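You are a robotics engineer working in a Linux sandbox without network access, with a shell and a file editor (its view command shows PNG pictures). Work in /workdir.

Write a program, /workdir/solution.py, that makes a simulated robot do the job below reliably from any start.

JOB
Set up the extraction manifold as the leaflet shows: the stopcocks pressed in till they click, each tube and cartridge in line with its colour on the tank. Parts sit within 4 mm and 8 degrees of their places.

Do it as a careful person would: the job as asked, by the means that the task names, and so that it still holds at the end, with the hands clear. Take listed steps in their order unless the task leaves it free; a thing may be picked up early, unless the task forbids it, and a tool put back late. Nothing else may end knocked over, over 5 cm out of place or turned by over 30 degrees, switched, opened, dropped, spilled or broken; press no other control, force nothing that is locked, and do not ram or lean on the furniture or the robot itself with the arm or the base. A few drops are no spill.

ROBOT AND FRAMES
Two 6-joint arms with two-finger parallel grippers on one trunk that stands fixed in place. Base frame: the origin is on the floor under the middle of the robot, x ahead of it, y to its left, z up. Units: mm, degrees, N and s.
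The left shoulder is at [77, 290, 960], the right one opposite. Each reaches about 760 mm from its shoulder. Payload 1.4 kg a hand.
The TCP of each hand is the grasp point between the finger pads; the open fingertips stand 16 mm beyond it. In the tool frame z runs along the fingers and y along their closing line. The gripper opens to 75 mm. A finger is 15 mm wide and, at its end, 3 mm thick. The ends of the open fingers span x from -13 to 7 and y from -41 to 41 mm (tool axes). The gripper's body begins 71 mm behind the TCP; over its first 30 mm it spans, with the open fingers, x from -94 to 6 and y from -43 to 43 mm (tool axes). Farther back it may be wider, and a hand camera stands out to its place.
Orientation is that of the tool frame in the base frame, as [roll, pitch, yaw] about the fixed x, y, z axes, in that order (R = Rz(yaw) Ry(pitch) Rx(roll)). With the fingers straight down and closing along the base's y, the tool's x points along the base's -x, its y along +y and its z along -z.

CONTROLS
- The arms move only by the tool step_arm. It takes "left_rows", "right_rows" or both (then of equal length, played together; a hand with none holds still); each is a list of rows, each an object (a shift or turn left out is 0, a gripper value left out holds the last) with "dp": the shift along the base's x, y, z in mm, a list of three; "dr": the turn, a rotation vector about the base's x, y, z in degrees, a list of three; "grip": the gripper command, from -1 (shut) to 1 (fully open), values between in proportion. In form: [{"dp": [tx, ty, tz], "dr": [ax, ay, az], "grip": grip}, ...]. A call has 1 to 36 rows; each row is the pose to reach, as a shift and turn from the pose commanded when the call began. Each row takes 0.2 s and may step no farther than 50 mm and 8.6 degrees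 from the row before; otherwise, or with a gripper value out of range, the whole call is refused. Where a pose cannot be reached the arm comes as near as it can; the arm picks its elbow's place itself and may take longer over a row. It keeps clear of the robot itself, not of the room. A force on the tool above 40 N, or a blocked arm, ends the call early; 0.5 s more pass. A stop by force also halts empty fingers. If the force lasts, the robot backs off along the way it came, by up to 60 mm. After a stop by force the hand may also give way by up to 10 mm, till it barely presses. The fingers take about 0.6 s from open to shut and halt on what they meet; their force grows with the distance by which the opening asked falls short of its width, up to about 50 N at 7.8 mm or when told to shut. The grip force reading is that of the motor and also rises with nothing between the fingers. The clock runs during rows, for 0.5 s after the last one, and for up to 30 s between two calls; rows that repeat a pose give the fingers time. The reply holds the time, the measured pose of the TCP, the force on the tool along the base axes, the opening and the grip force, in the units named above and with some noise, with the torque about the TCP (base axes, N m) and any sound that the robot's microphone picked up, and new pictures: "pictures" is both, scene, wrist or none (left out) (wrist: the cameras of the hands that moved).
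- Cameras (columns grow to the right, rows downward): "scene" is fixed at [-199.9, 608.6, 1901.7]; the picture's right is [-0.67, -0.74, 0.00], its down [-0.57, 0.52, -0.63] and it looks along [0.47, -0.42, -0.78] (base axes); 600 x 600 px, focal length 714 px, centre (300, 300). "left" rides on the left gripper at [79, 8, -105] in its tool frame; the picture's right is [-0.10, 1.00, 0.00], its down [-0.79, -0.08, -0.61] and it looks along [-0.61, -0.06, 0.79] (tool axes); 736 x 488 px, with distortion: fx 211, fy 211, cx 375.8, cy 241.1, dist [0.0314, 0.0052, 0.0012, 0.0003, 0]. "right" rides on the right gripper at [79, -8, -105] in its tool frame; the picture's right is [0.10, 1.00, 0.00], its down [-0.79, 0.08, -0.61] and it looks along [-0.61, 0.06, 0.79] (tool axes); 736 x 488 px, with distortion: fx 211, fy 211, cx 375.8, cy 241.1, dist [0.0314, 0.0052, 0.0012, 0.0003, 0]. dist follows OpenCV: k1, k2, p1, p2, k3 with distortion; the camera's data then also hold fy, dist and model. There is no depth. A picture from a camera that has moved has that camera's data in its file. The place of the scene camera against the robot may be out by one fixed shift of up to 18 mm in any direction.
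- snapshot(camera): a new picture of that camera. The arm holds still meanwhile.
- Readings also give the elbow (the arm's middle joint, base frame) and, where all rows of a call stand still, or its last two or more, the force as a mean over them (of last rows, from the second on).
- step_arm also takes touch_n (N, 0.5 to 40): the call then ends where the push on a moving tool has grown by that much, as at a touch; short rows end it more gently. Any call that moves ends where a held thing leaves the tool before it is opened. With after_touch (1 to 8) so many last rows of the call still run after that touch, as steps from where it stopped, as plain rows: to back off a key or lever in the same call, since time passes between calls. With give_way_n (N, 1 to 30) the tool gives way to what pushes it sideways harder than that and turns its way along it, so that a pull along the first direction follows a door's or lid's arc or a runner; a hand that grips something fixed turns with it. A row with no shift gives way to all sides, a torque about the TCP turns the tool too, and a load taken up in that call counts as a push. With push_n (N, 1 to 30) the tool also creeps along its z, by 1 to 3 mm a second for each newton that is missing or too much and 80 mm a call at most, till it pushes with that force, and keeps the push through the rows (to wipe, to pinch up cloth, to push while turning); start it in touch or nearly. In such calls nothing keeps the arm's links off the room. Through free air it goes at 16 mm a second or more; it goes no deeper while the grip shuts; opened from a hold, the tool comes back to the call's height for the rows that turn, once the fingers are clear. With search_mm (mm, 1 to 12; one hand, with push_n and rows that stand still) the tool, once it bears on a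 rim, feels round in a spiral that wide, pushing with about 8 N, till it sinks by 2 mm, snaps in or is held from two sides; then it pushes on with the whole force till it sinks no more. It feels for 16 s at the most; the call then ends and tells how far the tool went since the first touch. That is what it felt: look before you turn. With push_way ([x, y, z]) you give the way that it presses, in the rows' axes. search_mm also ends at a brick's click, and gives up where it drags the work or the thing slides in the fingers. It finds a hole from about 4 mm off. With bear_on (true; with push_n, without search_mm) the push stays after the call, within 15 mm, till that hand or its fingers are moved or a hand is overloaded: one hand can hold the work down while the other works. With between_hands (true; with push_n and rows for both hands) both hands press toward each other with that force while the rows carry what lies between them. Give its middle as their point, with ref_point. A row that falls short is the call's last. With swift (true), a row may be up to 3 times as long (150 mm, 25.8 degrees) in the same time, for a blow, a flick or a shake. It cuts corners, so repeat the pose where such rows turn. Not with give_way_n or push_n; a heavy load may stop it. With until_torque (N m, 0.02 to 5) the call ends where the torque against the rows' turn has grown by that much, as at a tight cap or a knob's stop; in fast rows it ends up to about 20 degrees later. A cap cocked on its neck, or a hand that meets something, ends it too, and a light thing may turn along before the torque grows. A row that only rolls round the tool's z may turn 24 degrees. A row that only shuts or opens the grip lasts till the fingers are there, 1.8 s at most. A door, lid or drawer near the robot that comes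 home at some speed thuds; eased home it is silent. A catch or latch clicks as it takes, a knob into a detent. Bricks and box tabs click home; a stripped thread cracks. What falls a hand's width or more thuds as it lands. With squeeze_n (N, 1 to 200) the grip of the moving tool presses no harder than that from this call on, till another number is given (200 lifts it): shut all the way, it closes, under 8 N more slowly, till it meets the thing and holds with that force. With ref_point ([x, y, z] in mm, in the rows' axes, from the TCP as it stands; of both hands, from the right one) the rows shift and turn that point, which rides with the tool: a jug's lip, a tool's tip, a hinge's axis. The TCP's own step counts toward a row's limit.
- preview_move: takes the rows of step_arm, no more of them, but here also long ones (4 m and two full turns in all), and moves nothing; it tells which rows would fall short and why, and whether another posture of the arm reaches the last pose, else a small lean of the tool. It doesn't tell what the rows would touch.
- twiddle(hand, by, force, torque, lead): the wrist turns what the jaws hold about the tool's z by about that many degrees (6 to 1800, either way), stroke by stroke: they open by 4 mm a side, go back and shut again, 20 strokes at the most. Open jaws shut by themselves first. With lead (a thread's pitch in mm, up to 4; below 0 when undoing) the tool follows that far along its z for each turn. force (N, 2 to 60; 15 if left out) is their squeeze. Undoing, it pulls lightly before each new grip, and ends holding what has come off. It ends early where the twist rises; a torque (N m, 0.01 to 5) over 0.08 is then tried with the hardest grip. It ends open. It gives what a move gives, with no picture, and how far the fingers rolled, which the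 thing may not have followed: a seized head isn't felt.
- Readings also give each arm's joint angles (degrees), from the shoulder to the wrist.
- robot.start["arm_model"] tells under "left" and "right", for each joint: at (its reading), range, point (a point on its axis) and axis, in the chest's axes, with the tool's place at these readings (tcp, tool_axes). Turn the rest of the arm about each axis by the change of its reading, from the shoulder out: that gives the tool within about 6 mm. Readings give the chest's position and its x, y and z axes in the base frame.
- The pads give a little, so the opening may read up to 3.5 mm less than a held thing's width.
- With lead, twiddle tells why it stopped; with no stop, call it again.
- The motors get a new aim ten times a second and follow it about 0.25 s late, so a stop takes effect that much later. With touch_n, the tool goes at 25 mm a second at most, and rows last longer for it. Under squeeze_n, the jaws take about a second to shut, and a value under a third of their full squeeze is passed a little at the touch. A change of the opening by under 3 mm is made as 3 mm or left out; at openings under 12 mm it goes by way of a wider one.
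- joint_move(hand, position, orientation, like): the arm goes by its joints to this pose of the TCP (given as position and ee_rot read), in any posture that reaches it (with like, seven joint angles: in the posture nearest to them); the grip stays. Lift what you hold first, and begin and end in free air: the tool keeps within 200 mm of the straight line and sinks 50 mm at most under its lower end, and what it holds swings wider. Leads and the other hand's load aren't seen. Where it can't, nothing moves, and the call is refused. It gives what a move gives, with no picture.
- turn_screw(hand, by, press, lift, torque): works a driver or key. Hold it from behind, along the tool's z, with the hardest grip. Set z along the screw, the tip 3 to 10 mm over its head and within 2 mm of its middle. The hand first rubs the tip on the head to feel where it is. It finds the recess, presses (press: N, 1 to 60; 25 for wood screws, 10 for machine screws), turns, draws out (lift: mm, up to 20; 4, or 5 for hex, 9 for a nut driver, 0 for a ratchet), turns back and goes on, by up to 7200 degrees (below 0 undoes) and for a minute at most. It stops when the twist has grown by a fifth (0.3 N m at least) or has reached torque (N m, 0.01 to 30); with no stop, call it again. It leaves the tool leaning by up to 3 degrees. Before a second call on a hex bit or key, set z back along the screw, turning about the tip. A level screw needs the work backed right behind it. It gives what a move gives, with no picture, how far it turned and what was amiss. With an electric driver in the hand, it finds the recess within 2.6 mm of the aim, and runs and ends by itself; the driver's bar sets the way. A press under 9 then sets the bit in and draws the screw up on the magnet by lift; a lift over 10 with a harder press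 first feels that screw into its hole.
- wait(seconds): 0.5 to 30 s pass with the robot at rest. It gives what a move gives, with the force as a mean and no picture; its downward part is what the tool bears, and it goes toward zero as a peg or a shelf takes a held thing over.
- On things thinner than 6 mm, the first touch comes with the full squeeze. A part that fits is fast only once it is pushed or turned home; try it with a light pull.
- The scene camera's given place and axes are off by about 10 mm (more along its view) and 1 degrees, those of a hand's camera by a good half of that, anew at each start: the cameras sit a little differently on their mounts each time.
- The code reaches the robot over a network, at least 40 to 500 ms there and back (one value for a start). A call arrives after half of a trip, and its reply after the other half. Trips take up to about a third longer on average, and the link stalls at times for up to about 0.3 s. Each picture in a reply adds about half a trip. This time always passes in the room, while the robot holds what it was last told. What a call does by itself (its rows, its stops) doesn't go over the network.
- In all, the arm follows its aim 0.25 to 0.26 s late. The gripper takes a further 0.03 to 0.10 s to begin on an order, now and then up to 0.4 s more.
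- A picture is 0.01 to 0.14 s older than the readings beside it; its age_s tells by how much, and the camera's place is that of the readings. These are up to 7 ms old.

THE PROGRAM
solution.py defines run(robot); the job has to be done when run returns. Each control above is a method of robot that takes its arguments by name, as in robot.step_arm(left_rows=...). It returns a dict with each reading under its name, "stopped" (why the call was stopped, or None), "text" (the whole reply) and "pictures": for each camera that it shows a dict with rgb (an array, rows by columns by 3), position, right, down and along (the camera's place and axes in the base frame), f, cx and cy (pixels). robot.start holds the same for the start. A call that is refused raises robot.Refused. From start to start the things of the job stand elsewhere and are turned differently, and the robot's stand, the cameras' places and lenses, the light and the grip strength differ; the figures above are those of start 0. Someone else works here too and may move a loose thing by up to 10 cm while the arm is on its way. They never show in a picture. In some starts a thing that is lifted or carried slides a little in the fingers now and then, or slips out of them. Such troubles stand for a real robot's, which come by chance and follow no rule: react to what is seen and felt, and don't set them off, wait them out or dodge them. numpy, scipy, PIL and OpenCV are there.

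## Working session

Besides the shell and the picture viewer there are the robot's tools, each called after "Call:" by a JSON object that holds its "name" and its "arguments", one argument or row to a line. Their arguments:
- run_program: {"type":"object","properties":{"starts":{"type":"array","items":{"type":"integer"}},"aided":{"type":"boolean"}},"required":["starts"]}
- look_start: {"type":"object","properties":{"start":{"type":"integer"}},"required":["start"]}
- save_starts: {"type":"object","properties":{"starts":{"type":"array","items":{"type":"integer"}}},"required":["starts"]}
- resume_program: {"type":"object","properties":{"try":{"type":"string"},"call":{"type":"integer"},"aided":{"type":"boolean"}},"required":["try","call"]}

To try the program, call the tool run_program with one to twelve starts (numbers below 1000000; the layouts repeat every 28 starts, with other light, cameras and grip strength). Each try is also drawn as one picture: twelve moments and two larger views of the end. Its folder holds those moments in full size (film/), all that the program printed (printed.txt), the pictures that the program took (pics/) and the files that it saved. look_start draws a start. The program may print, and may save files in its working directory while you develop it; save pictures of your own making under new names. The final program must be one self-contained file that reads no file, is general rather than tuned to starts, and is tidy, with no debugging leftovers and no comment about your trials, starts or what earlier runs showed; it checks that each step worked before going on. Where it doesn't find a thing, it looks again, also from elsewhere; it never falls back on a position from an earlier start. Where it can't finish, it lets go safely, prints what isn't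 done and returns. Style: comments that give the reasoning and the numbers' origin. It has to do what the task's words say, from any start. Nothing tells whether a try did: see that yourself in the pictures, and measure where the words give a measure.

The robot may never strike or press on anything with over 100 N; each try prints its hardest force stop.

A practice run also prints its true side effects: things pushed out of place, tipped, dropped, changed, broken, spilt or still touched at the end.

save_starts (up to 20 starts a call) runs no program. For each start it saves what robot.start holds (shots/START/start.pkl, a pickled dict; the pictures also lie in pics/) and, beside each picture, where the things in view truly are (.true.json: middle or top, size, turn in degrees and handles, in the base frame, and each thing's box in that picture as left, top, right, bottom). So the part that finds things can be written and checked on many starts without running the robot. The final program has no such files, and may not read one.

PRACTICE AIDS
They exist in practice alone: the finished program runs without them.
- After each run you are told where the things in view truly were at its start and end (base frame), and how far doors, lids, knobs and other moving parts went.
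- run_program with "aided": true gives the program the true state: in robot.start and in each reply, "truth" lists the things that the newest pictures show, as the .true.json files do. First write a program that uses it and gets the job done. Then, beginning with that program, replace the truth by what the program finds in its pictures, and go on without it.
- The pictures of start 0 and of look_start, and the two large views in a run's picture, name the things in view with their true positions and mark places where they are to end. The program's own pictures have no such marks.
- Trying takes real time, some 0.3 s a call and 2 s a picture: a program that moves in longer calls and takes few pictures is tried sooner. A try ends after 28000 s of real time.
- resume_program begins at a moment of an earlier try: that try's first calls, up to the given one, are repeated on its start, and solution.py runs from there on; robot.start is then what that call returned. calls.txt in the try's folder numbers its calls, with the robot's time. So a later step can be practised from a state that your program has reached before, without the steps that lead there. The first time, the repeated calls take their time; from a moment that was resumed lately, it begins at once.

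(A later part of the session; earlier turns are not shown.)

```bash
cd /workdir && python - <<'E'
import pickle,numpy as np
s=pickle.load(open('shots/0/start.pkl','rb'))
for k,v in s['arm_model']['right'].items(): print(k,v)
print([k for k in s])
for k in range(0,28,5):
    s=pickle.load(open(f'shots/{k}/start.pkl','rb'));print(s['chest position'],s['arm_model']['right']['point'][0],s['arm_model']['right']['at'],s['right_joint angles'])
log=pickle.load(open('runs/005_start1/log.pkl','rb'))
r=log[1][3];print(r['text']);print({k:v for k,v in r.items() if k not in('text','pictures','truth')})
from scipy.spatial.transform import Rotation as R
np.set_printoptions(precision=2,suppress=True)
for k in (1,4):
  log=pickle.load(open(f'runs/005_start{k}/log.pkl','rb'))
  for t,_,_,r in log:
    p=r['pictures']['right'];Q=R.from_euler('xyz',r['right_ee_rot'],degrees=True).as_matrix()
    print(t,Q.T@(np.array(p['position'])-r['right_position']),Q.T@np.array(p['along'])*57.3,p['position'],p.get('age_s'))
E
```

```text
at [-31.2, 5.26, 0.0, 94.11, 80.59, 90.44, -31.05]
range [[-148.0, 173.0], [-88.0, 118.0], [0.0, 0.0], [2.0, 175.0], [-88.0, 88.0], [2.0, 178.0], [-118.0, 118.0]]
point [[60.0, -300.0, -40.9], [77.1, -310.3, 0.0], [77.1, -310.3, 0.0], [97.8, -322.9, 262.9], [312.9, -453.2, 282.2], [346.8, -473.7, 208.2], [312.8, -453.5, 172.9]]
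axis [[0.0, 0.0, 1.0], [0.5181, 0.8553, 0.0], [0.0, 0.0, 0.0], [0.5181, 0.8553, 0.0], [0.5181, 0.8553, 0.0], [-0.8553, 0.5181, -0.0006], [-0.0034, -0.0068, -1.0]]
slides [False, False, False, False, False, False, False]
tcp [268.4, -454.2, 42.0]
tool_axes [[-1.0, 0.0027, 0.0034], [0.0027, 1.0, -0.0068], [-0.0034, -0.0068, -1.0]]
['stopped', 'text', 'time_s', 'left_position', 'left_ee_rot', 'left_force', 'left_wrist_torque', 'left_width', 'left_finger_force', 'left_joint angles', 'left_elbow', 'right_position', 'right_ee_rot', 'right_force', 'right_wrist_torque', 'right_width', 'right_finger_force', 'right_joint angles', 'right_elbow', 'chest position', 'chest axes', 'pictures', 'arm_model']
[-0.1, 0.1, 960.1] [60.0, -300.0, -40.9] [-31.2, 5.26, 0.0, 94.11, 80.59, 90.44, -31.05] [-31.2, 5.3, 0.0, 94.1, 80.6, 90.4, -31.1]
[0.1, 0.2, 960.1] [60.0, -300.0, -40.9] [-30.34, 4.61, 0.0, 94.73, 80.41, 90.58, -30.09] [-30.3, 4.6, 0.0, 94.7, 80.4, 90.6, -30.1]
[-0.1, -0.0, 960.2] [60.0, -300.0, -40.9] [-32.0, 5.21, 0.0, 93.98, 80.6, 90.38, -31.79] [-32.0, 5.2, 0.0, 94.0, 80.6, 90.4, -31.8]
[-0.1, -0.0, 960.0] [60.0, -300.0, -40.9] [-31.77, 5.17, 0.0, 94.07, 80.43, 90.41, -31.46] [-31.8, 5.2, 0.0, 94.1, 80.4, 90.4, -31.5]
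[0.1, 0.1, 960.0] [60.0, -300.0, -40.9] [-30.3, 4.5, 0.0, 95.07, 80.28, 90.51, -30.05] [-30.3, 4.5, 0.0, 95.1, 80.3, 90.5, -30.0]
[0.1, 0.1, 959.9] [60.0, -300.0, -40.9] [-29.73, 4.69, 0.0, 95.04, 80.13, 90.48, -29.49] [-29.7, 4.7, 0.0, 95.0, 80.1, 90.5, -29.5]
time_s: 3.4
left_position: [429.9, 328.9, 960.5]
left_ee_rot: [-179.8, 24.9, 179.9]
left_force: [-2.3, 0.2, -1.1]
left_mean force: [-2.28, -0.32, -0.63]
left_wrist_torque: [0.0, 0.01, -0.06]
left_width: 74.9
left_finger_force: 0.1
left_joint angles: [-5.0, 8.5, 0.0, 100.7, 46.0, 87.7, -4.6]
left_elbow: [119.2, 305.1, 1221.0]
right_position: [430.0, -261.0, 960.7]
right_ee_rot: [180.0, 24.7, 179.7]
right_force: [-0.6, 0.7, -0.1]
right_mean force: [0.87, 0.12, 0.11]
right_wrist_torque: [-0.04, 0.0, -0.03]
right_width: 74.9
right_finger_force: 0.2
right_joint angles: [6.6, 8.9, 0.0, 100.2, 46.3, 92.8, 6.2]
right_elbow: [120.0, -293.1, 1220.9]
left joints allow a turn about the tool's z of: [110.0, -130.0]
right joints allow a turn about the tool's z of: [110.0, -130.0]
chest position: [-0.2, 0.1, 959.8]
chest axes: [[1.0, 0.0, 0.0], [0.0, 1.0, 0.0], [0.0, 0.0, 1.0]]
{'stopped': None, 'time_s': 3.4, 'left_position': [429.9, 328.9, 960.5], 'left_ee_rot': [-179.8, 24.9, 179.9], 'left_force': [-2.3, 0.2, -1.1], 'left_mean force': [-2.28, -0.32, -0.63], 'left_wrist_torque': [0.0, 0.01, -0.06], 'left_width': 74.9, 'left_finger_force': 0.1, 'left_joint angles': [-5.0, 8.5, 0.0, 100.7, 46.0, 87.7, -4.6], 'left_elbow': [119.2, 305.1, 1221.0], 'right_position': [430.0, -261.0, 960.7], 'right_ee_rot': [180.0, 24.7, 179.7], 'right_force': [-0.6, 0.7, -0.1], 'right_mean force': [0.87, 0.12, 0.11], 'right_wrist_torque': [-0.04, 0.0, -0.03], 'right_width': 74.9, 'right_finger_force': 0.2, 'right_joint angles': [6.6, 8.9, 0.0, 100.2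, 46.3, 92.8, 6.2], 'right_elbow': [120.0, -293.1, 1220.9], "left joints allow a turn about the tool's z of": [110.0, -130.0], "right joints allow a turn about the tool's z of": [110.0, -130.0], 'chest position': [-0.2, 0.1, 959.8], 'chest axes': [[1.0, 0.0, 0.0], [0.0, 1.0, 0.0], [0.0, 0.0, 1.0]]}
start [  78.17   -7.77 -104.75] [-34.92   3.34  45.31] [ 230.3 -136.5 1108.1] 0.039
a [  78.62   -7.9  -104.18] [-34.93   3.46  45.29] [ 315.  -268.3 1022.5] 0.022
b [  78.83   -7.93 -104.39] [-34.93   3.35  45.3 ] [ 343.  -403.6  981. ] 0.016
c [  78.75   -8.26 -103.86] [-34.88   3.42  45.33] [ 338.3 -165.6  991. ] 0.044
d [  78.7    -7.81 -104.15] [-34.96   3.41  45.27] [ 388.6 -196.2  941.2] 0.028
e [  78.98   -7.92 -104.  ] [-34.88   3.4   45.34] [404.5  -1.6 945.4] 0.032
start [  78.76   -7.07 -104.49] [-34.92   3.43  45.3 ] [ 175.2 -478.  1106.3] 0.024
a [  78.67   -7.07 -104.59] [-34.89   3.4   45.33] [ 313.6 -268.5 1021.9] 0.025
b [  78.27   -7.41 -104.36] [-34.91   3.48  45.3 ] [ 342.5 -404.5  980.3] 0.04
c [  78.01   -7.66 -104.04] [-34.9    3.47  45.32] [ 338.8 -166.7  992. ] 0.032
d [  79.22   -6.91 -104.27] [-34.91   3.42  45.31] [ 386.3 -195.5  940.5] 0.023
e [  78.92   -7.52 -103.63] [-34.88   3.46  45.33] [405.2  -1.6 946. ] 0.038
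```

```bash
cd /workdir && python - <<'E'
import pickle
G,_=pickle.load(open('tmp/gfit3.pkl','rb'));print({k:round(v,2) for k,v in G.items()})
E
python dev/errm3.py 2>&1 | tail -22
```

```text
{'p0': np.float64(34.0), 'p1': np.float64(64.0), 'p2': np.float64(93.98), 'lid_x': np.float64(133.3), 'lid_y': np.float64(45.4), 'lid_lo': np.float64(29.46), 'lid_top': np.float64(37.97), 'knob_r': np.float64(11.86), 'knob_top': np.float64(63.47), 'port_r': np.float64(5.99), 'port_top': np.float64(46.65), 'port_hole': np.float64(2.58), 'leg_x': np.float64(126.0), 'leg_y': np.float64(30.0), 'leg_r': np.float64(3.0), 'rk_x': np.float64(107.85), 'rk_y': np.float64(21.04), 'rk_top': np.float64(61.86), 'rk_lo': np.float64(60.01), 'rk_hole': np.float64(8.63), 'post_r': np.float64(6.92), 'post_top': np.float64(108.53), 'rb_x': np.float64(108.13), 'rb_y': np.float64(30.11), 'rb_top': np.float64(6.38), 'rm_top': np.float64(26.0), 'tk_y': np.float64(-29.95), 'lab_w': np.float64(11.42), 'lab_lo': np.float64(53.57), 'lab_hi': np.float64(74.45), 'g_y': np.float64(-55.37), 'g_z': np.float64(28.27), 'g_r': np.float64(18.32), 'g_r2': np.float64(20.0), 'tk_x': np.float64(120.0), 'tk_top': np.float64(125.0), 'tb_r': np.float64(8.12), 'tb_lo': np.float64(64.3), 'tb_hi': np.float64(96.47), 'ts_x': np.float64(120.26), 'ts_y': np.float64(17.33), 'ts_top': np.float64(39.9), 'cb_r': np.float64(7.92), 'cb_lo': np.float64(39.21), 'cb_hi': np.float64(69.46), 'cf_r': np.float64(9.82), 'cf_top': 75, 'cf_hole': np.float64(6.0), 'cs_x': np.float64(118.16), 'cs_y': np.float64(16.0), 'cs_top': np.float64(36.08), 'ss_y': np.float64(-68.5), 'ss_x': np.float64(116.05), 'ss_w': np.float64(10.98), 'ss_top': np.float64(12.58), 'sc_r': np.float64(6.19), 'sc_top': 36, 'sc_hole': np.float64(2.43), 'h_lo': np.float64(13.89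), 'h_hi': np.float64(26.9), 'h_y0': np.float64(-13.79), 'h_y1': np.float64(-8.11), 'h_w': np.float64(1.37), 'ml_x': np.float64(138.89), 'ml_y0': np.float64(-179.31), 'ml_y1': np.float64(28.84), 'mr_x': np.float64(123.92), 'mr_y0': np.float64(-84.68), 'mr_y1': np.float64(153.34), 'rk_th': np.float64(2.91), 'mt': np.float64(-0.02), 'mb': np.float64(-5.73), 'sb': np.float64(1.43)}
0 left cb rms [0.43 0.59 0.36 0.05 0.07 0.09] 33 33
   off [ 0.32  0.57 -0.03 -1.37  0.73  1.37] mount [-0.16 -0.71  0.05 -1.47 -3.35 -6.91] comp [0.03 0.04 0.27 1.29] base [-3.72  1.28  0.17 -0.03 -1.  ] mv 
0 left cbm rms [0.38 0.52 0.38 0.04 0.06 0.08] 33 33
   off [ 0.33  0.51  0.02 -1.3   0.74  1.37] mount [-0.16 -0.72  0.05 -1.66 -3.33 -6.99] comp [0.04 0.01 0.25 1.25] base [-3.98  1.3  -0.17 -0.04 -1.  ] mv [-0.05 -0.04 -0.03 -0.04 -0.04 -0.02]
0 right c rms [0.8  1.95 1.11 0.16 0.07 0.12] 23 32
   off [-0.14  1.82 -2.25  2.79  1.07 -1.89] mount [-0.92 -0.35 -0.25 -0.26  0.26  5.16] comp [-0.01  0.09  0.31  0.39] base [-0. -0. -0. -0. -0.] mv 
0 right cb rms [0.78 0.73 0.53 0.05 0.11 0.1 ] 32 32
   off [ 0.24  0.64 -0.17  2.55  0.8  -1.52] mount [-0.65 -0.3  -0.14  2.11 -0.88  4.03] comp [0.02 0.01 0.34 0.77] base [ 9.39  1.9  -1.12 -0.06 -0.68] mv 
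0 right cbm rms [0.75 0.58 0.44 0.05 0.11 0.08] 32 32
   off [ 0.21  0.65 -0.3   2.59  0.77 -1.52] mount [-0.64 -0.34 -0.13  1.93 -1.    3.85] comp [0.02 0.02 0.33 0.66] base [ 9.13  1.97 -1.17 -0.08 -0.63] mv [-0.07 -0.03 -0.   -0.02 -0.05 -0.03]
6 left c rms [0.67 1.05 0.85 0.25 0.11 0.09] 29 33
   off [-0.11  0.53 -0.97  1.12  0.53  1.05] mount [ 0.37 -0.75  0.18 -7.23 -5.27 -0.57] comp [0.  0.1 0.5 1.6] base [-0. -0. -0. -0. -0.] mv 
6 left cb rms [0.37 0.67 0.38 0.05 0.08 0.1 ] 33 33
   off [ 0.24  0.52 -0.09  1.05  0.31  1.4 ] mount [ 0.11 -0.48  0.1  -6.18 -4.59 -0.96] comp [0.03 0.05 0.4  1.26] base [ 4.24  1.71 -1.79 -0.03 -1.04] mv 
6 left cbm rms [0.33 0.6  0.37 0.05 0.07 0.09] 33 33
   off [ 0.25  0.45 -0.01  1.11  0.32  1.4 ] mount [ 0.11 -0.48  0.1  -6.38 -4.51 -1.15] comp [0.04 0.03 0.36 1.21] base [ 4.09  1.63 -2.14 -0.04 -1.05] mv [-0.06 -0.04 -0.01 -0.01 -0.04 -0.02]
6 right c rms [0.71 1.27 1.22 0.19 0.09 0.15] 15 32
   off [-1.01  2.17 -2.96  3.36 -0.29 -0.35] mount [-1.13  0.22 -0.17 -3.58  2.15 -3.39] comp [-0.02  0.18  0.39  0.13] base [-0. -0. -0. -0. -0.] mv 
6 right cb rms [0.53 0.64 0.47 0.05 0.1  0.11] 32 32
   off [-0.11  0.31  0.08  3.43 -0.75  0.61] mount [-0.43  0.13 -0.17 -0.39  3.75 -4.77] comp [0.03 0.01 0.37 0.67] base [15.78 -3.15 -2.57 -0.11 -0.81] mv 
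6 right cbm rms [0.49 0.61 0.39 0.05 0.1  0.09] 32 32
   off [-0.13  0.33 -0.07  3.49 -0.76  0.6 ] mount [-0.44  0.07 -0.17 -0.5   3.66 -4.94] comp [0.03 0.02 0.35 0.58] base [15.53 -3.09 -2.63 -0.13 -0.76] mv [-0.05 -0.02  0.01  0.   -0.05 -0.02]
```

```bash
cd /workdir && cat > src/a_head.py <<'E'
import cv2
import numpy as np
from scipy.linalg import block_diag
from scipy.spatial import ConvexHull
from scipy.spatial.transform import Rotation

X, Y, Z = np.eye(3)
norm = np.linalg.norm


class Trouble(Exception):
    """A step has failed and cannot be mended."""


# ---------------------------------------------------------------- poses

def pose(position=(0, 0, 0), degrees=(0, 0, 0)):
    """The matrix of a position and a rotation vector, or a stack of them."""
    position, degrees = np.broadcast_arrays(np.array(position, float), np.array(degrees, float))
    T = np.zeros(position.shape[:-1] + (4, 4))
    T[..., :3, :3] = Rotation.from_rotvec(np.radians(degrees.reshape(-1, 3))).as_matrix().reshape(T[..., :3, :3].shape)
    T[..., :3, 3], T[..., 3, 3] = position, 1
    return T


def frame(position, axes):
    """The pose whose axes are the given columns, squared up."""
    return pose(position, Rotation.from_matrix(axes).as_rotvec(degrees=True))


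def turn_of(T):
    return Rotation.from_matrix(T[..., :3, :3]).as_rotvec(degrees=True)


def inverse(T):
    return np.linalg.inv(T)


def apply(T, points):
    return np.asarray(points, float) @ np.swapaxes(T[..., :3, :3], -1, -2) + (T[:3, 3] if T.ndim == 2 else T[:, None, :3, 3])


def difference(T, start):
    """The shift and the turn, both in the base's axes, that lead from start to T."""
    return np.concatenate([T[..., :3, 3] - start[..., :3, 3], turn_of(T @ inverse(start))], -1)


def moved(T, step):
    """T after a shift and a turn about its own origin, both in the base's axes; or after each of many."""
    step = np.asarray(step, float)
    return pose(T[..., :3, 3] + step[..., :3], step[..., 3:]) @ pose(-T[..., :3, 3]) @ T


def raised(T, height):
    return pose(np.multiply.outer(height, Z)) @ T


def heading_of(v):
    return np.degrees(np.arctan2(v[..., 1], v[..., 0]))


def unit(v):
    return v / (norm(v, axis=-1, keepdims=True) + 1e-12)


def twists(position, axes):
    """What a mm along each axis and a degree about each do: columns of (speed at the origin, spin)."""
    spin = np.radians(axes[:3, :3])
    return np.block([[axes[:3, :3], np.cross(position, spin.T).T], [np.zeros((3, 3)), spin]])


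def grid(*axes):
    return np.stack(np.meshgrid(*axes, indexing="ij"), -1).reshape(-1, len(axes))


E
cat > src/b_shape.py <<'E'
# ---------------------------------------------------------------- shapes

# How the inside of an edge compares with what lies beyond it in a picture.
LIGHT, DARK, VIVID, ANY = range(4)
# What a spot on a thing looks like. COLOURED is any of the first three.
BLUE, GREEN, YELLOW, RED, COLOURED, WHITE, BLACK = range(7)
COLOUR_NAMES = ["blue", "green", "yellow"]


class Shape:
    """A thing as edges to measure, marks to find it by, and convex solids that hide and obstruct."""

    def __init__(self, spacing=4.1):
        self.spacing = spacing
        self.edges = np.zeros((0, 16))   # place, tangent, outward, seen face, hidden face, tone
        self.flanks = np.zeros((0, 5))   # point of an upright cylinder's axis, radius, tone
        self.marks = []                  # place, look, and 1 if the place has that look or -1 if it lacks it
        self.solids = []                 # hull, planes, whether opaque

    def mark(self, xs, ys, z, look, sign=1):
        self.marks += [(np.array([x, y, z], float), look, sign) for x in xs for y in ys]

    def edge(self, place, tangent, outward, seen, hidden, tone):
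        columns = [np.broadcast_to(v, place.shape) for v in (place, tangent, outward, seen, hidden)]
        self.edges = np.vstack([self.edges, np.column_stack(columns + [np.full(len(place), tone)])])

    def solid(self, corners, opaque=True):
        hull = ConvexHull(np.array(corners, float))
        self.solids.append((hull, np.unique(hull.equations.round(6), axis=0), opaque))

    def line(self, a, b, outward, seen, hidden, tone, trim=1.5):
        a, b = np.array(a, float), np.array(b, float)
        length = norm(b - a)
        if length > 2 * trim:
            along = np.linspace(trim, length - trim, int(length / self.spacing) + 2)
            self.edge(a + np.outer(along, unit(b - a)), unit(b - a), outward, seen, hidden, tone)

    def spokes(self, radius, axes=(X, Y)):
        angles = np.linspace(0, 2 * np.pi, max(12, int(7 * radius / self.spacing)), endpoint=False)
        return np.outer(np.cos(angles), axes[0]) + np.outer(np.sin(angles), axes[1])

    def box(self, x, y, z, tone=None, trim=6.0, opaque=True):
        """Of a box only the outline counts: the edges between a seen and a hidden face, short of round corners."""
        spans = np.array([x, y, z], float)
        self.solid(grid(*spans), opaque)
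        for k in range(3 if tone is not None else 0):
            i, j = (k + 1) % 3, (k + 2) % 3
            for high_i, high_j in np.ndindex(2, 2):
                ends = np.zeros((2, 3))
                ends[:, k], ends[:, i], ends[:, j] = spans[k], spans[i, high_i], spans[j, high_j]
                one, other = np.eye(3)[i] * (2 * high_i - 1), np.eye(3)[j] * (2 * high_j - 1)
                if k < 2 or trim < 2:
                    self.line(*ends, one + other, one, other, tone, trim)
                    self.line(*ends, one + other, other, one, tone, trim)

    def cylinder(self, z, radius, tone=None, rims="", x=0, y=0, opaque=True):
        """An upright cylinder. Rims: t, b the outline of its top and bottom; n the top's near arc."""
        axis, out = np.array([x, y, 0.0]), self.spokes(radius)
        self.solid([axis + h * Z + radius * spoke for spoke in self.spokes(0) for h in z], opaque)
        if tone is None:
            return
        low, high = (axis + h * Z + radius * out for h in z)
        along = np.cross(Z, out)
        if "t" in rims:
            self.edge(high, along, out + Z, Z, out, tone)
        if "n" in rims:
            self.edge(high, along, Z, out, -out, tone)
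        if "b" in rims:
            self.edge(low, along, -Z, out, -out, tone)
        heights = np.linspace(z[0] + 1.5, z[1] - 1.5, int((z[1] - z[0]) / self.spacing * 1.5) + 1)
        self.flanks = np.vstack([self.flanks, [(x, y, h, radius, tone) for h in heights]])

    def disc(self, centre, radius, tone, axes=(X, Y)):
        out, face = self.spokes(radius, axes), np.cross(*axes)
        self.edge(np.array(centre) + radius * out, np.cross(face, out), out, face, -face, tone)

    def outline(self, eye):
        """The edge points that face the eye, as rows of place, tangent, outward direction and tone."""
        sight = unit(eye - self.edges[:, :3])
        facing = ((self.edges[:, 9:12] * sight).sum(1) > 0.2) & ((self.edges[:, 12:15] * sight).sum(1) < 0)
        rows = [self.edges[facing][:, np.r_[:9, 15]]]
        axis, radius, tone = np.split(self.flanks, [3, 4], axis=1)
        level = (eye - axis) * (1, 1, 0)
        near = np.minimum(radius / (norm(level, axis=1, keepdims=True) + 1e-9), 0.99)
        for sign in (1, -1):
            side = near * unit(level) + sign * np.sqrt(1 - near ** 2) * np.cross(Z, unit(level))
            rows.append(np.hstack([axis + radius * side, np.broadcast_to(Z, side.shape), side, tone]))
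        return np.vstack(rows)

    def hides(self, eye, points, margin=-0.3):
        """Which points lie behind a solid, seen from the eye. Solids shrink a little, to spare their own edges."""
        hidden = np.zeros(len(points), bool)
        rays = (points - eye).T
        for _, planes, opaque in self.solids:
            if opaque:
                rate = planes[:, :3] @ rays + 1e-9
                cross = -(planes[:, :3] @ eye + planes[:, 3] - margin)[:, None] / rate
                hidden |= np.where(rate < 0, cross, 0).max(0) < np.where(rate > 0, cross, 1).min(0).clip(max=1)
        return hidden

    def skin(self, spacing):
        """Points all over the solids, about that far apart."""
        points = []
        for hull, _, _ in self.solids:
            for corners in hull.points[hull.simplices]:
                n = int(norm(corners - np.roll(corners, 1, 0), axis=1).max() / spacing) + 1
                points += [np.array([i, j, n - i - j]) / n @ corners for i in range(n + 1) for j in range(n + 1 - i)]
        points = np.array(points)
        return points[np.unique((points / spacing * (1.3, 4, 1.3)).round(), axis=0, return_index=True)[1]]

    def distance(self, points, enough):
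        """How far each point is outside the solids, or at least `enough`."""
        nearest = np.full(len(points), float(enough))
        for hull, planes, _ in self.solids:
            near = ((points > hull.min_bound - enough) & (points < hull.max_bound + enough)).all(1)
            to_faces = (points[near] @ planes[:, :3].T + planes[:, 3]).max(1)
            nearest[near] = np.minimum(nearest[near], to_faces)
        return nearest


# ---------------------------------------------------------------- pictures

class Picture:
    def __init__(self, data):
        self.rgb = np.asarray(data["rgb"], np.float32)
        self.size = np.array(self.rgb.shape[1::-1])
        self.focus = np.array([data["f"], data.get("fy", data["f"])])
        self.middle = np.array([data["cx"], data["cy"]])
        self.distortion = data.get("dist", np.zeros(5))
        self.looks = None

    def pixels(self, points):
        """Pixels of points in the camera's frame, by OpenCV's lens model."""
        depth = np.maximum(points[..., 2], 1.0)
        x, y = points[..., 0] / depth, points[..., 1] / depth
        k1, k2, p1, p2, k3 = self.distortion
        r = x * x + y * y
        gain = 1 + r * (k1 + r * (k2 + r * k3))
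        bent = np.stack([x * gain + 2 * p1 * x * y + p2 * (r + 2 * x * x),
                         y * gain + 2 * p2 * x * y + p1 * (r + 2 * y * y)], -1)
        return np.clip(bent * self.focus + self.middle, -1e4, 1e4)

    def shows(self, pixels, margin=6):
        return ((pixels > margin) & (pixels < self.size - 1 - margin)).all(-1)

    def sample(self, pixels):
        """Colours at an array of rows by columns of pixels."""
        return cv2.remap(self.rgb, pixels.astype(np.float32), None, cv2.INTER_CUBIC, borderMode=cv2.BORDER_REPLICATE)

    def classify(self, grey):
        """For each look, how much each pixel has it, from 0 to 1. The table's grey takes out the camera's cast."""
        red, green, blue = np.moveaxis(self.rgb / grey, 2, 0)
        high, low = np.maximum(np.maximum(red, green), blue), np.minimum(np.minimum(red, green), blue)
        leads = [blue - np.maximum(red, green), green - np.maximum(red, blue),
                 np.minimum(red, green) - blue - 1.2 * np.abs(red - green) + 0.3 * np.maximum(red - green, 0),
                 red - 1.3 * np.maximum(green, blue)]
        hues = [np.clip((lead / (high + 0.15) - 0.1) / 0.12, 0, 1) for lead in leads]
        # White parts are about twice as bright as the table, the black ones half as bright.
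        self.looks = np.array(hues + [np.maximum.reduce(hues[:3]), np.clip((low - 1.25) / 0.3, 0, 1),
                                      np.clip((0.8 - high) / 0.2, 0, 1)], np.float32)

    def find_edges(self, pixels, normals, tones, spread):
        """For each expected edge point: how far along its normal the picture has it (NaN for nowhere), and
        whether it is lighter inside. Spread is how far off the expectation may be, in pixels."""
        reach = min(2.5 * spread.max(), 40) + 3
        steps = np.arange(-reach, reach + 0.1, 0.5)
        line = pixels[:, None] + steps[:, None] * normals[:, None]
        beside = normals[:, None, ::-1] * (1, -1)
        profile = sum(self.sample(line + k * beside) for k in (-1, 0, 1)) / 3
        slope = norm(profile[:, 4:-2] - profile[:, 2:-4], axis=2)
        inside, outside, steps = profile[:, :-6], profile[:, 6:], steps[3:-3]
        lighter = inside.mean(2) - outside.mean(2)
        richer = np.ptp(inside, axis=2) - np.ptp(outside, axis=2)
        contrast = np.choose(tones[:, None], [lighter, -lighter, np.where(richer > 20, richer, 0), np.abs(lighter)])
        peak = np.zeros(slope.shape, bool)
        peak[:, 1:-1] = (slope[:, 1:-1] > slope[:, :-2]) & (slope[:, 1:-1] >= slope[:, 2:])
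        # A step of 10 grey levels stands clear of the grain; beyond 60, nearness alone decides.
        score = peak * (contrast > 10) * np.minimum(contrast, 60) * np.exp(-0.5 * (steps / spread[:, None]) ** 2)
        rows, best = np.arange(len(pixels)), np.clip(score.argmax(1), 1, len(steps) - 2)
        before, at, after = (slope[rows, best + k] for k in (-1, 0, 1))
        offset = steps[best] + 0.25 * (before - after) / np.minimum(before - 2 * at + after, -1e-6)
        found = (score[rows, best] > 0) & (np.abs(steps[best]) < 2.5 * spread)
        return np.where(found, offset, np.nan), np.sign(lighter[rows, best])


E
cat > src/c_things.py <<'E'
# ---------------------------------------------------------------- the things of the job
# All sizes were measured on the parts. Each thing's origin is under its middle; as the robot sees it, its x points
# to the right and its y away. Only the make of the things is known here; where they are is found in the pictures.

TABLE = 740.0                               # the bench's nominal height; the arms' bases are measured against it
PORTS = np.array([-94, -64, -34, 34, 64, 94.0])   # labels, rack holes and lid ports, along x
SLOTS = np.arange(-100, 101, 40.0)          # the places on the two boards
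MAT = 8.0                                   # a board's thickness
LABEL_Y, LABEL_Z = -42.5, 64.0
TANK_FLOOR, TANK_RIM = 7.0, 125.0
RACK_FLOOR, RACK_TOP = 4.0, 62.0
LID_UNDERSIDE, PORT_TOP = 29.5, 46.6
COCK_ROW, COCK_FOOT, COCK_TIP, COCK_TOP = -65.0, 4.0, 8.0, 32.0
CARTRIDGE_TIP = 8.0


def tank_shape():
    """Glass gives no sure edges, so the tank is measured by its six labels and its gauge."""
    shape = Shape()
    for x in PORTS:
        corners = np.array([x, LABEL_Y, LABEL_Z]) + np.array([(-1, 0, -1), (1, 0, -1), (1, 0, 1), (-1, 0, 1)]) * (11.4, 0, 10.45)
        for k, outward in enumerate((-Z, X, Z, -X)):
            shape.line(corners[k], corners[(k + 1) % 4], outward, -Y, Y, VIVID, 3)
        shape.box((x - 11.4, x + 11.4), (LABEL_Y, -41.5), (41, 74.4))
    shape.disc((0, -67.9, 28.3), 18.3, LIGHT, (X, Z))
    shape.solid([(0, y, 28.3) + 20 * spoke for spoke in shape.spokes(0, (X, Z)) for y in (-67.9, -42)])
    shape.box((118, 141), (-6, 6), (46, 58))
    for side in (-1, 1):
        shape.box((-118, 118), sorted((36 * side, 42 * side)), (0, TANK_RIM), opaque=False)
        shape.box(sorted((112 * side, 118 * side)), (-42, 42), (0, TANK_RIM), opaque=False)
    shape.mark(PORTS, [LABEL_Y], LABEL_Z, COLOURED)
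    shape.mark([-124, 0, 124], [LABEL_Y], LABEL_Z, COLOURED, -1)
    shape.mark([-64, 64], [LABEL_Y], LABEL_Z + 24, COLOURED, -1)
    shape.mark([0], [-55], 48, BLACK)
    return shape


def rack_shape():
    shape = Shape()
    shape.box((-107.9, 107.9), (-21, 21), (RACK_TOP - 3, RACK_TOP), LIGHT, 7)
    shape.box((-107.9, 107.9), (-21, 21), (22, 26))
    shape.box((-108.1, 108.1), (-30.1, 30.1), (1.4, 6.4), LIGHT, 7)
    shape.cylinder((RACK_TOP, 108.5), 6.9, ANY, "tb")
    for x in PORTS:
        shape.disc((x, 0, RACK_TOP), 8.65, DARK)
    shape.mark([-100, -79, -49, -20, 20, 49, 79, 100], [-15, 15], RACK_TOP, WHITE)
    shape.mark([-100, -60, -20, 20, 60, 100], [31], RACK_TOP, WHITE, -1)
    shape.mark([-122, 122], [0, 15], RACK_TOP, WHITE, -1)
    shape.mark([0], [0], 85, WHITE, -1)
    return shape


def lid_shape():
    shape = Shape()
    shape.box((-133.3, 133.3), (-45.4, 45.4), (LID_UNDERSIDE, 38), LIGHT, 4)
    shape.cylinder((38, 63.5), 11.9, DARK, "tb")
    for x in PORTS:
        shape.cylinder((38, PORT_TOP), 6, DARK, "tb", x)
        shape.disc((x, 0, PORT_TOP), 2.6, DARK)
    for x, y in grid((-126, 126), (-30, 30)):
        shape.cylinder((0, LID_UNDERSIDE), 3, x=x, y=y)
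    shape.mark([-124, -62, 0, 62, 124], [-37, 37], 38, WHITE)
    shape.mark([-124, -62, 0, 62, 124], [-60, 54], 38, WHITE, -1)
    shape.mark([-146, 146], [-30, 30], 38, WHITE, -1)
    return shape


def tube_board_shape():
    shape = Shape(6.1)
    shape.box((-138.9, 138.9), (-179.3, 28.8), (2, MAT), VIVID)
    shape.box((-120.3, 120.3), (-17.3, 17.3), (MAT + 1.4, MAT + 39.9), LIGHT)
    shape.mark([-114, -40, 40, 114], [-11], MAT + 40, WHITE)
    shape.mark([-120, -80, -40, 0, 40, 80, 120], [0], MAT + 80, COLOURED, -1)
    return shape


def cartridge_board_shape():
    shape = Shape(6.1)
    shape.box((-123.9, 123.9), (-84.7, 153.3), (2, MAT), VIVID)
    shape.box((-118.2, 118.2), (-16, 16), (MAT + 1.4, MAT + 36.1), LIGHT)
    shape.box((-116, 116), (COCK_ROW - 11, COCK_ROW + 11), (MAT + 1.4, MAT + 12.6), LIGHT)
    shape.mark([-112, -40, 40, 112], [-10], MAT + 36, WHITE)
    shape.mark([-112, -40, 40, 112], [COCK_ROW], MAT + 12.6, WHITE)
    shape.mark([-120, -80, -40, 0, 40, 80, 120], [0], MAT + 55, COLOURED, -1)
    return shape


def tube_shape():
    shape = Shape()
    shape.cylinder((64.3, 96.5), 8.1, VIVID, "nb")
    shape.cylinder((0, 100), 8, opaque=False)
    shape.mark([0], [0], 80, COLOURED)
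    return shape


def stopcock_shape():
    shape = Shape(3.1)
    shape.cylinder((COCK_TIP, COCK_TOP), 6.2, LIGHT, "t")
    shape.cylinder((0, COCK_TIP), 2.1)
    shape.disc((0, 0, COCK_TOP), 2.45, DARK)
    shape.box((-1.4, 1.4), (-13.8, -8.1), (9.9, 22.9), VIVID, 1)
    shape.mark([0], [-11], 17, RED)
    return shape


def cartridge_shape():
    shape = Shape()
    shape.cylinder((39.2, 69.5), 7.9, VIVID, "nb")
    shape.cylinder((73, 75), 9.8)
    shape.disc((0, 0, 75), 9.8, LIGHT)
    shape.cylinder((CARTRIDGE_TIP, 39.2), 7.7)
    shape.cylinder((0, CARTRIDGE_TIP), 2.1)
    shape.mark([0], [0], 54, COLOURED)
    return shape


# The outline of a finger as its own camera sees it, from the outer side round the tip to the pad's far edge,
# in tool axes with y counted outward from the pad.
FINGER_OUTLINE = np.array([(7, 19.6, -45.1), (6.9, 13.4, -30.1), (6.3, 6.75, -12.5), (6.45, 3.5, 5.1), (5.85, 2.05, 15.4),
                           (4.6, -0.1, 15.5), (-5.3, -0.75, 13.4), (-27.1, 0, -11.4), (-49.15, 1.5, -36.8)])
OPEN = 75.0


def finger_shape(width):
    shape = Shape()
    sections = [[(x, y, z) for x in (6.5, far) for y in (0, thickness)]
                for z, far, thickness in ((16, -5, 2.5), (5, -14, 3.6), (-12, -28, 6.8), (-62, -75, 26))]
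    for side in (1, -1):
        for upper, lower in zip(sections, sections[1:]):
            shape.solid((np.array(upper + lower) + width / 2 * Y) * (1, side, 1))
        outline = (FINGER_OUTLINE + width / 2 * Y) * (1, side, 1)
        # The outline was measured on the open hand and holds for that alone.
        for a, b, outward in zip(outline, outline[1:], [Y] * 4 + [Z, Z - 2 * Y, -Y, -Y] if width > OPEN - 1 else []):
            shape.line(a, b, outward * (1, side, 1), X, -X, DARK, 1)
    return shape


def gripper_shape():
    """The gripper behind its fingers: the body, the wrist, and the camera on its stick."""
    shape = Shape()
    shape.box((-94, 10), (-50, 50), (-90, -60))
    shape.cylinder((-210, -90), 32, x=-44)
    shape.box((66, 102), (-24, 24), (-140, -103), opaque=False)
    shape.box((-15, 66), (-12, 12), (-160, -122), opaque=False)
    return shape


E
```

```text
(no output)
```

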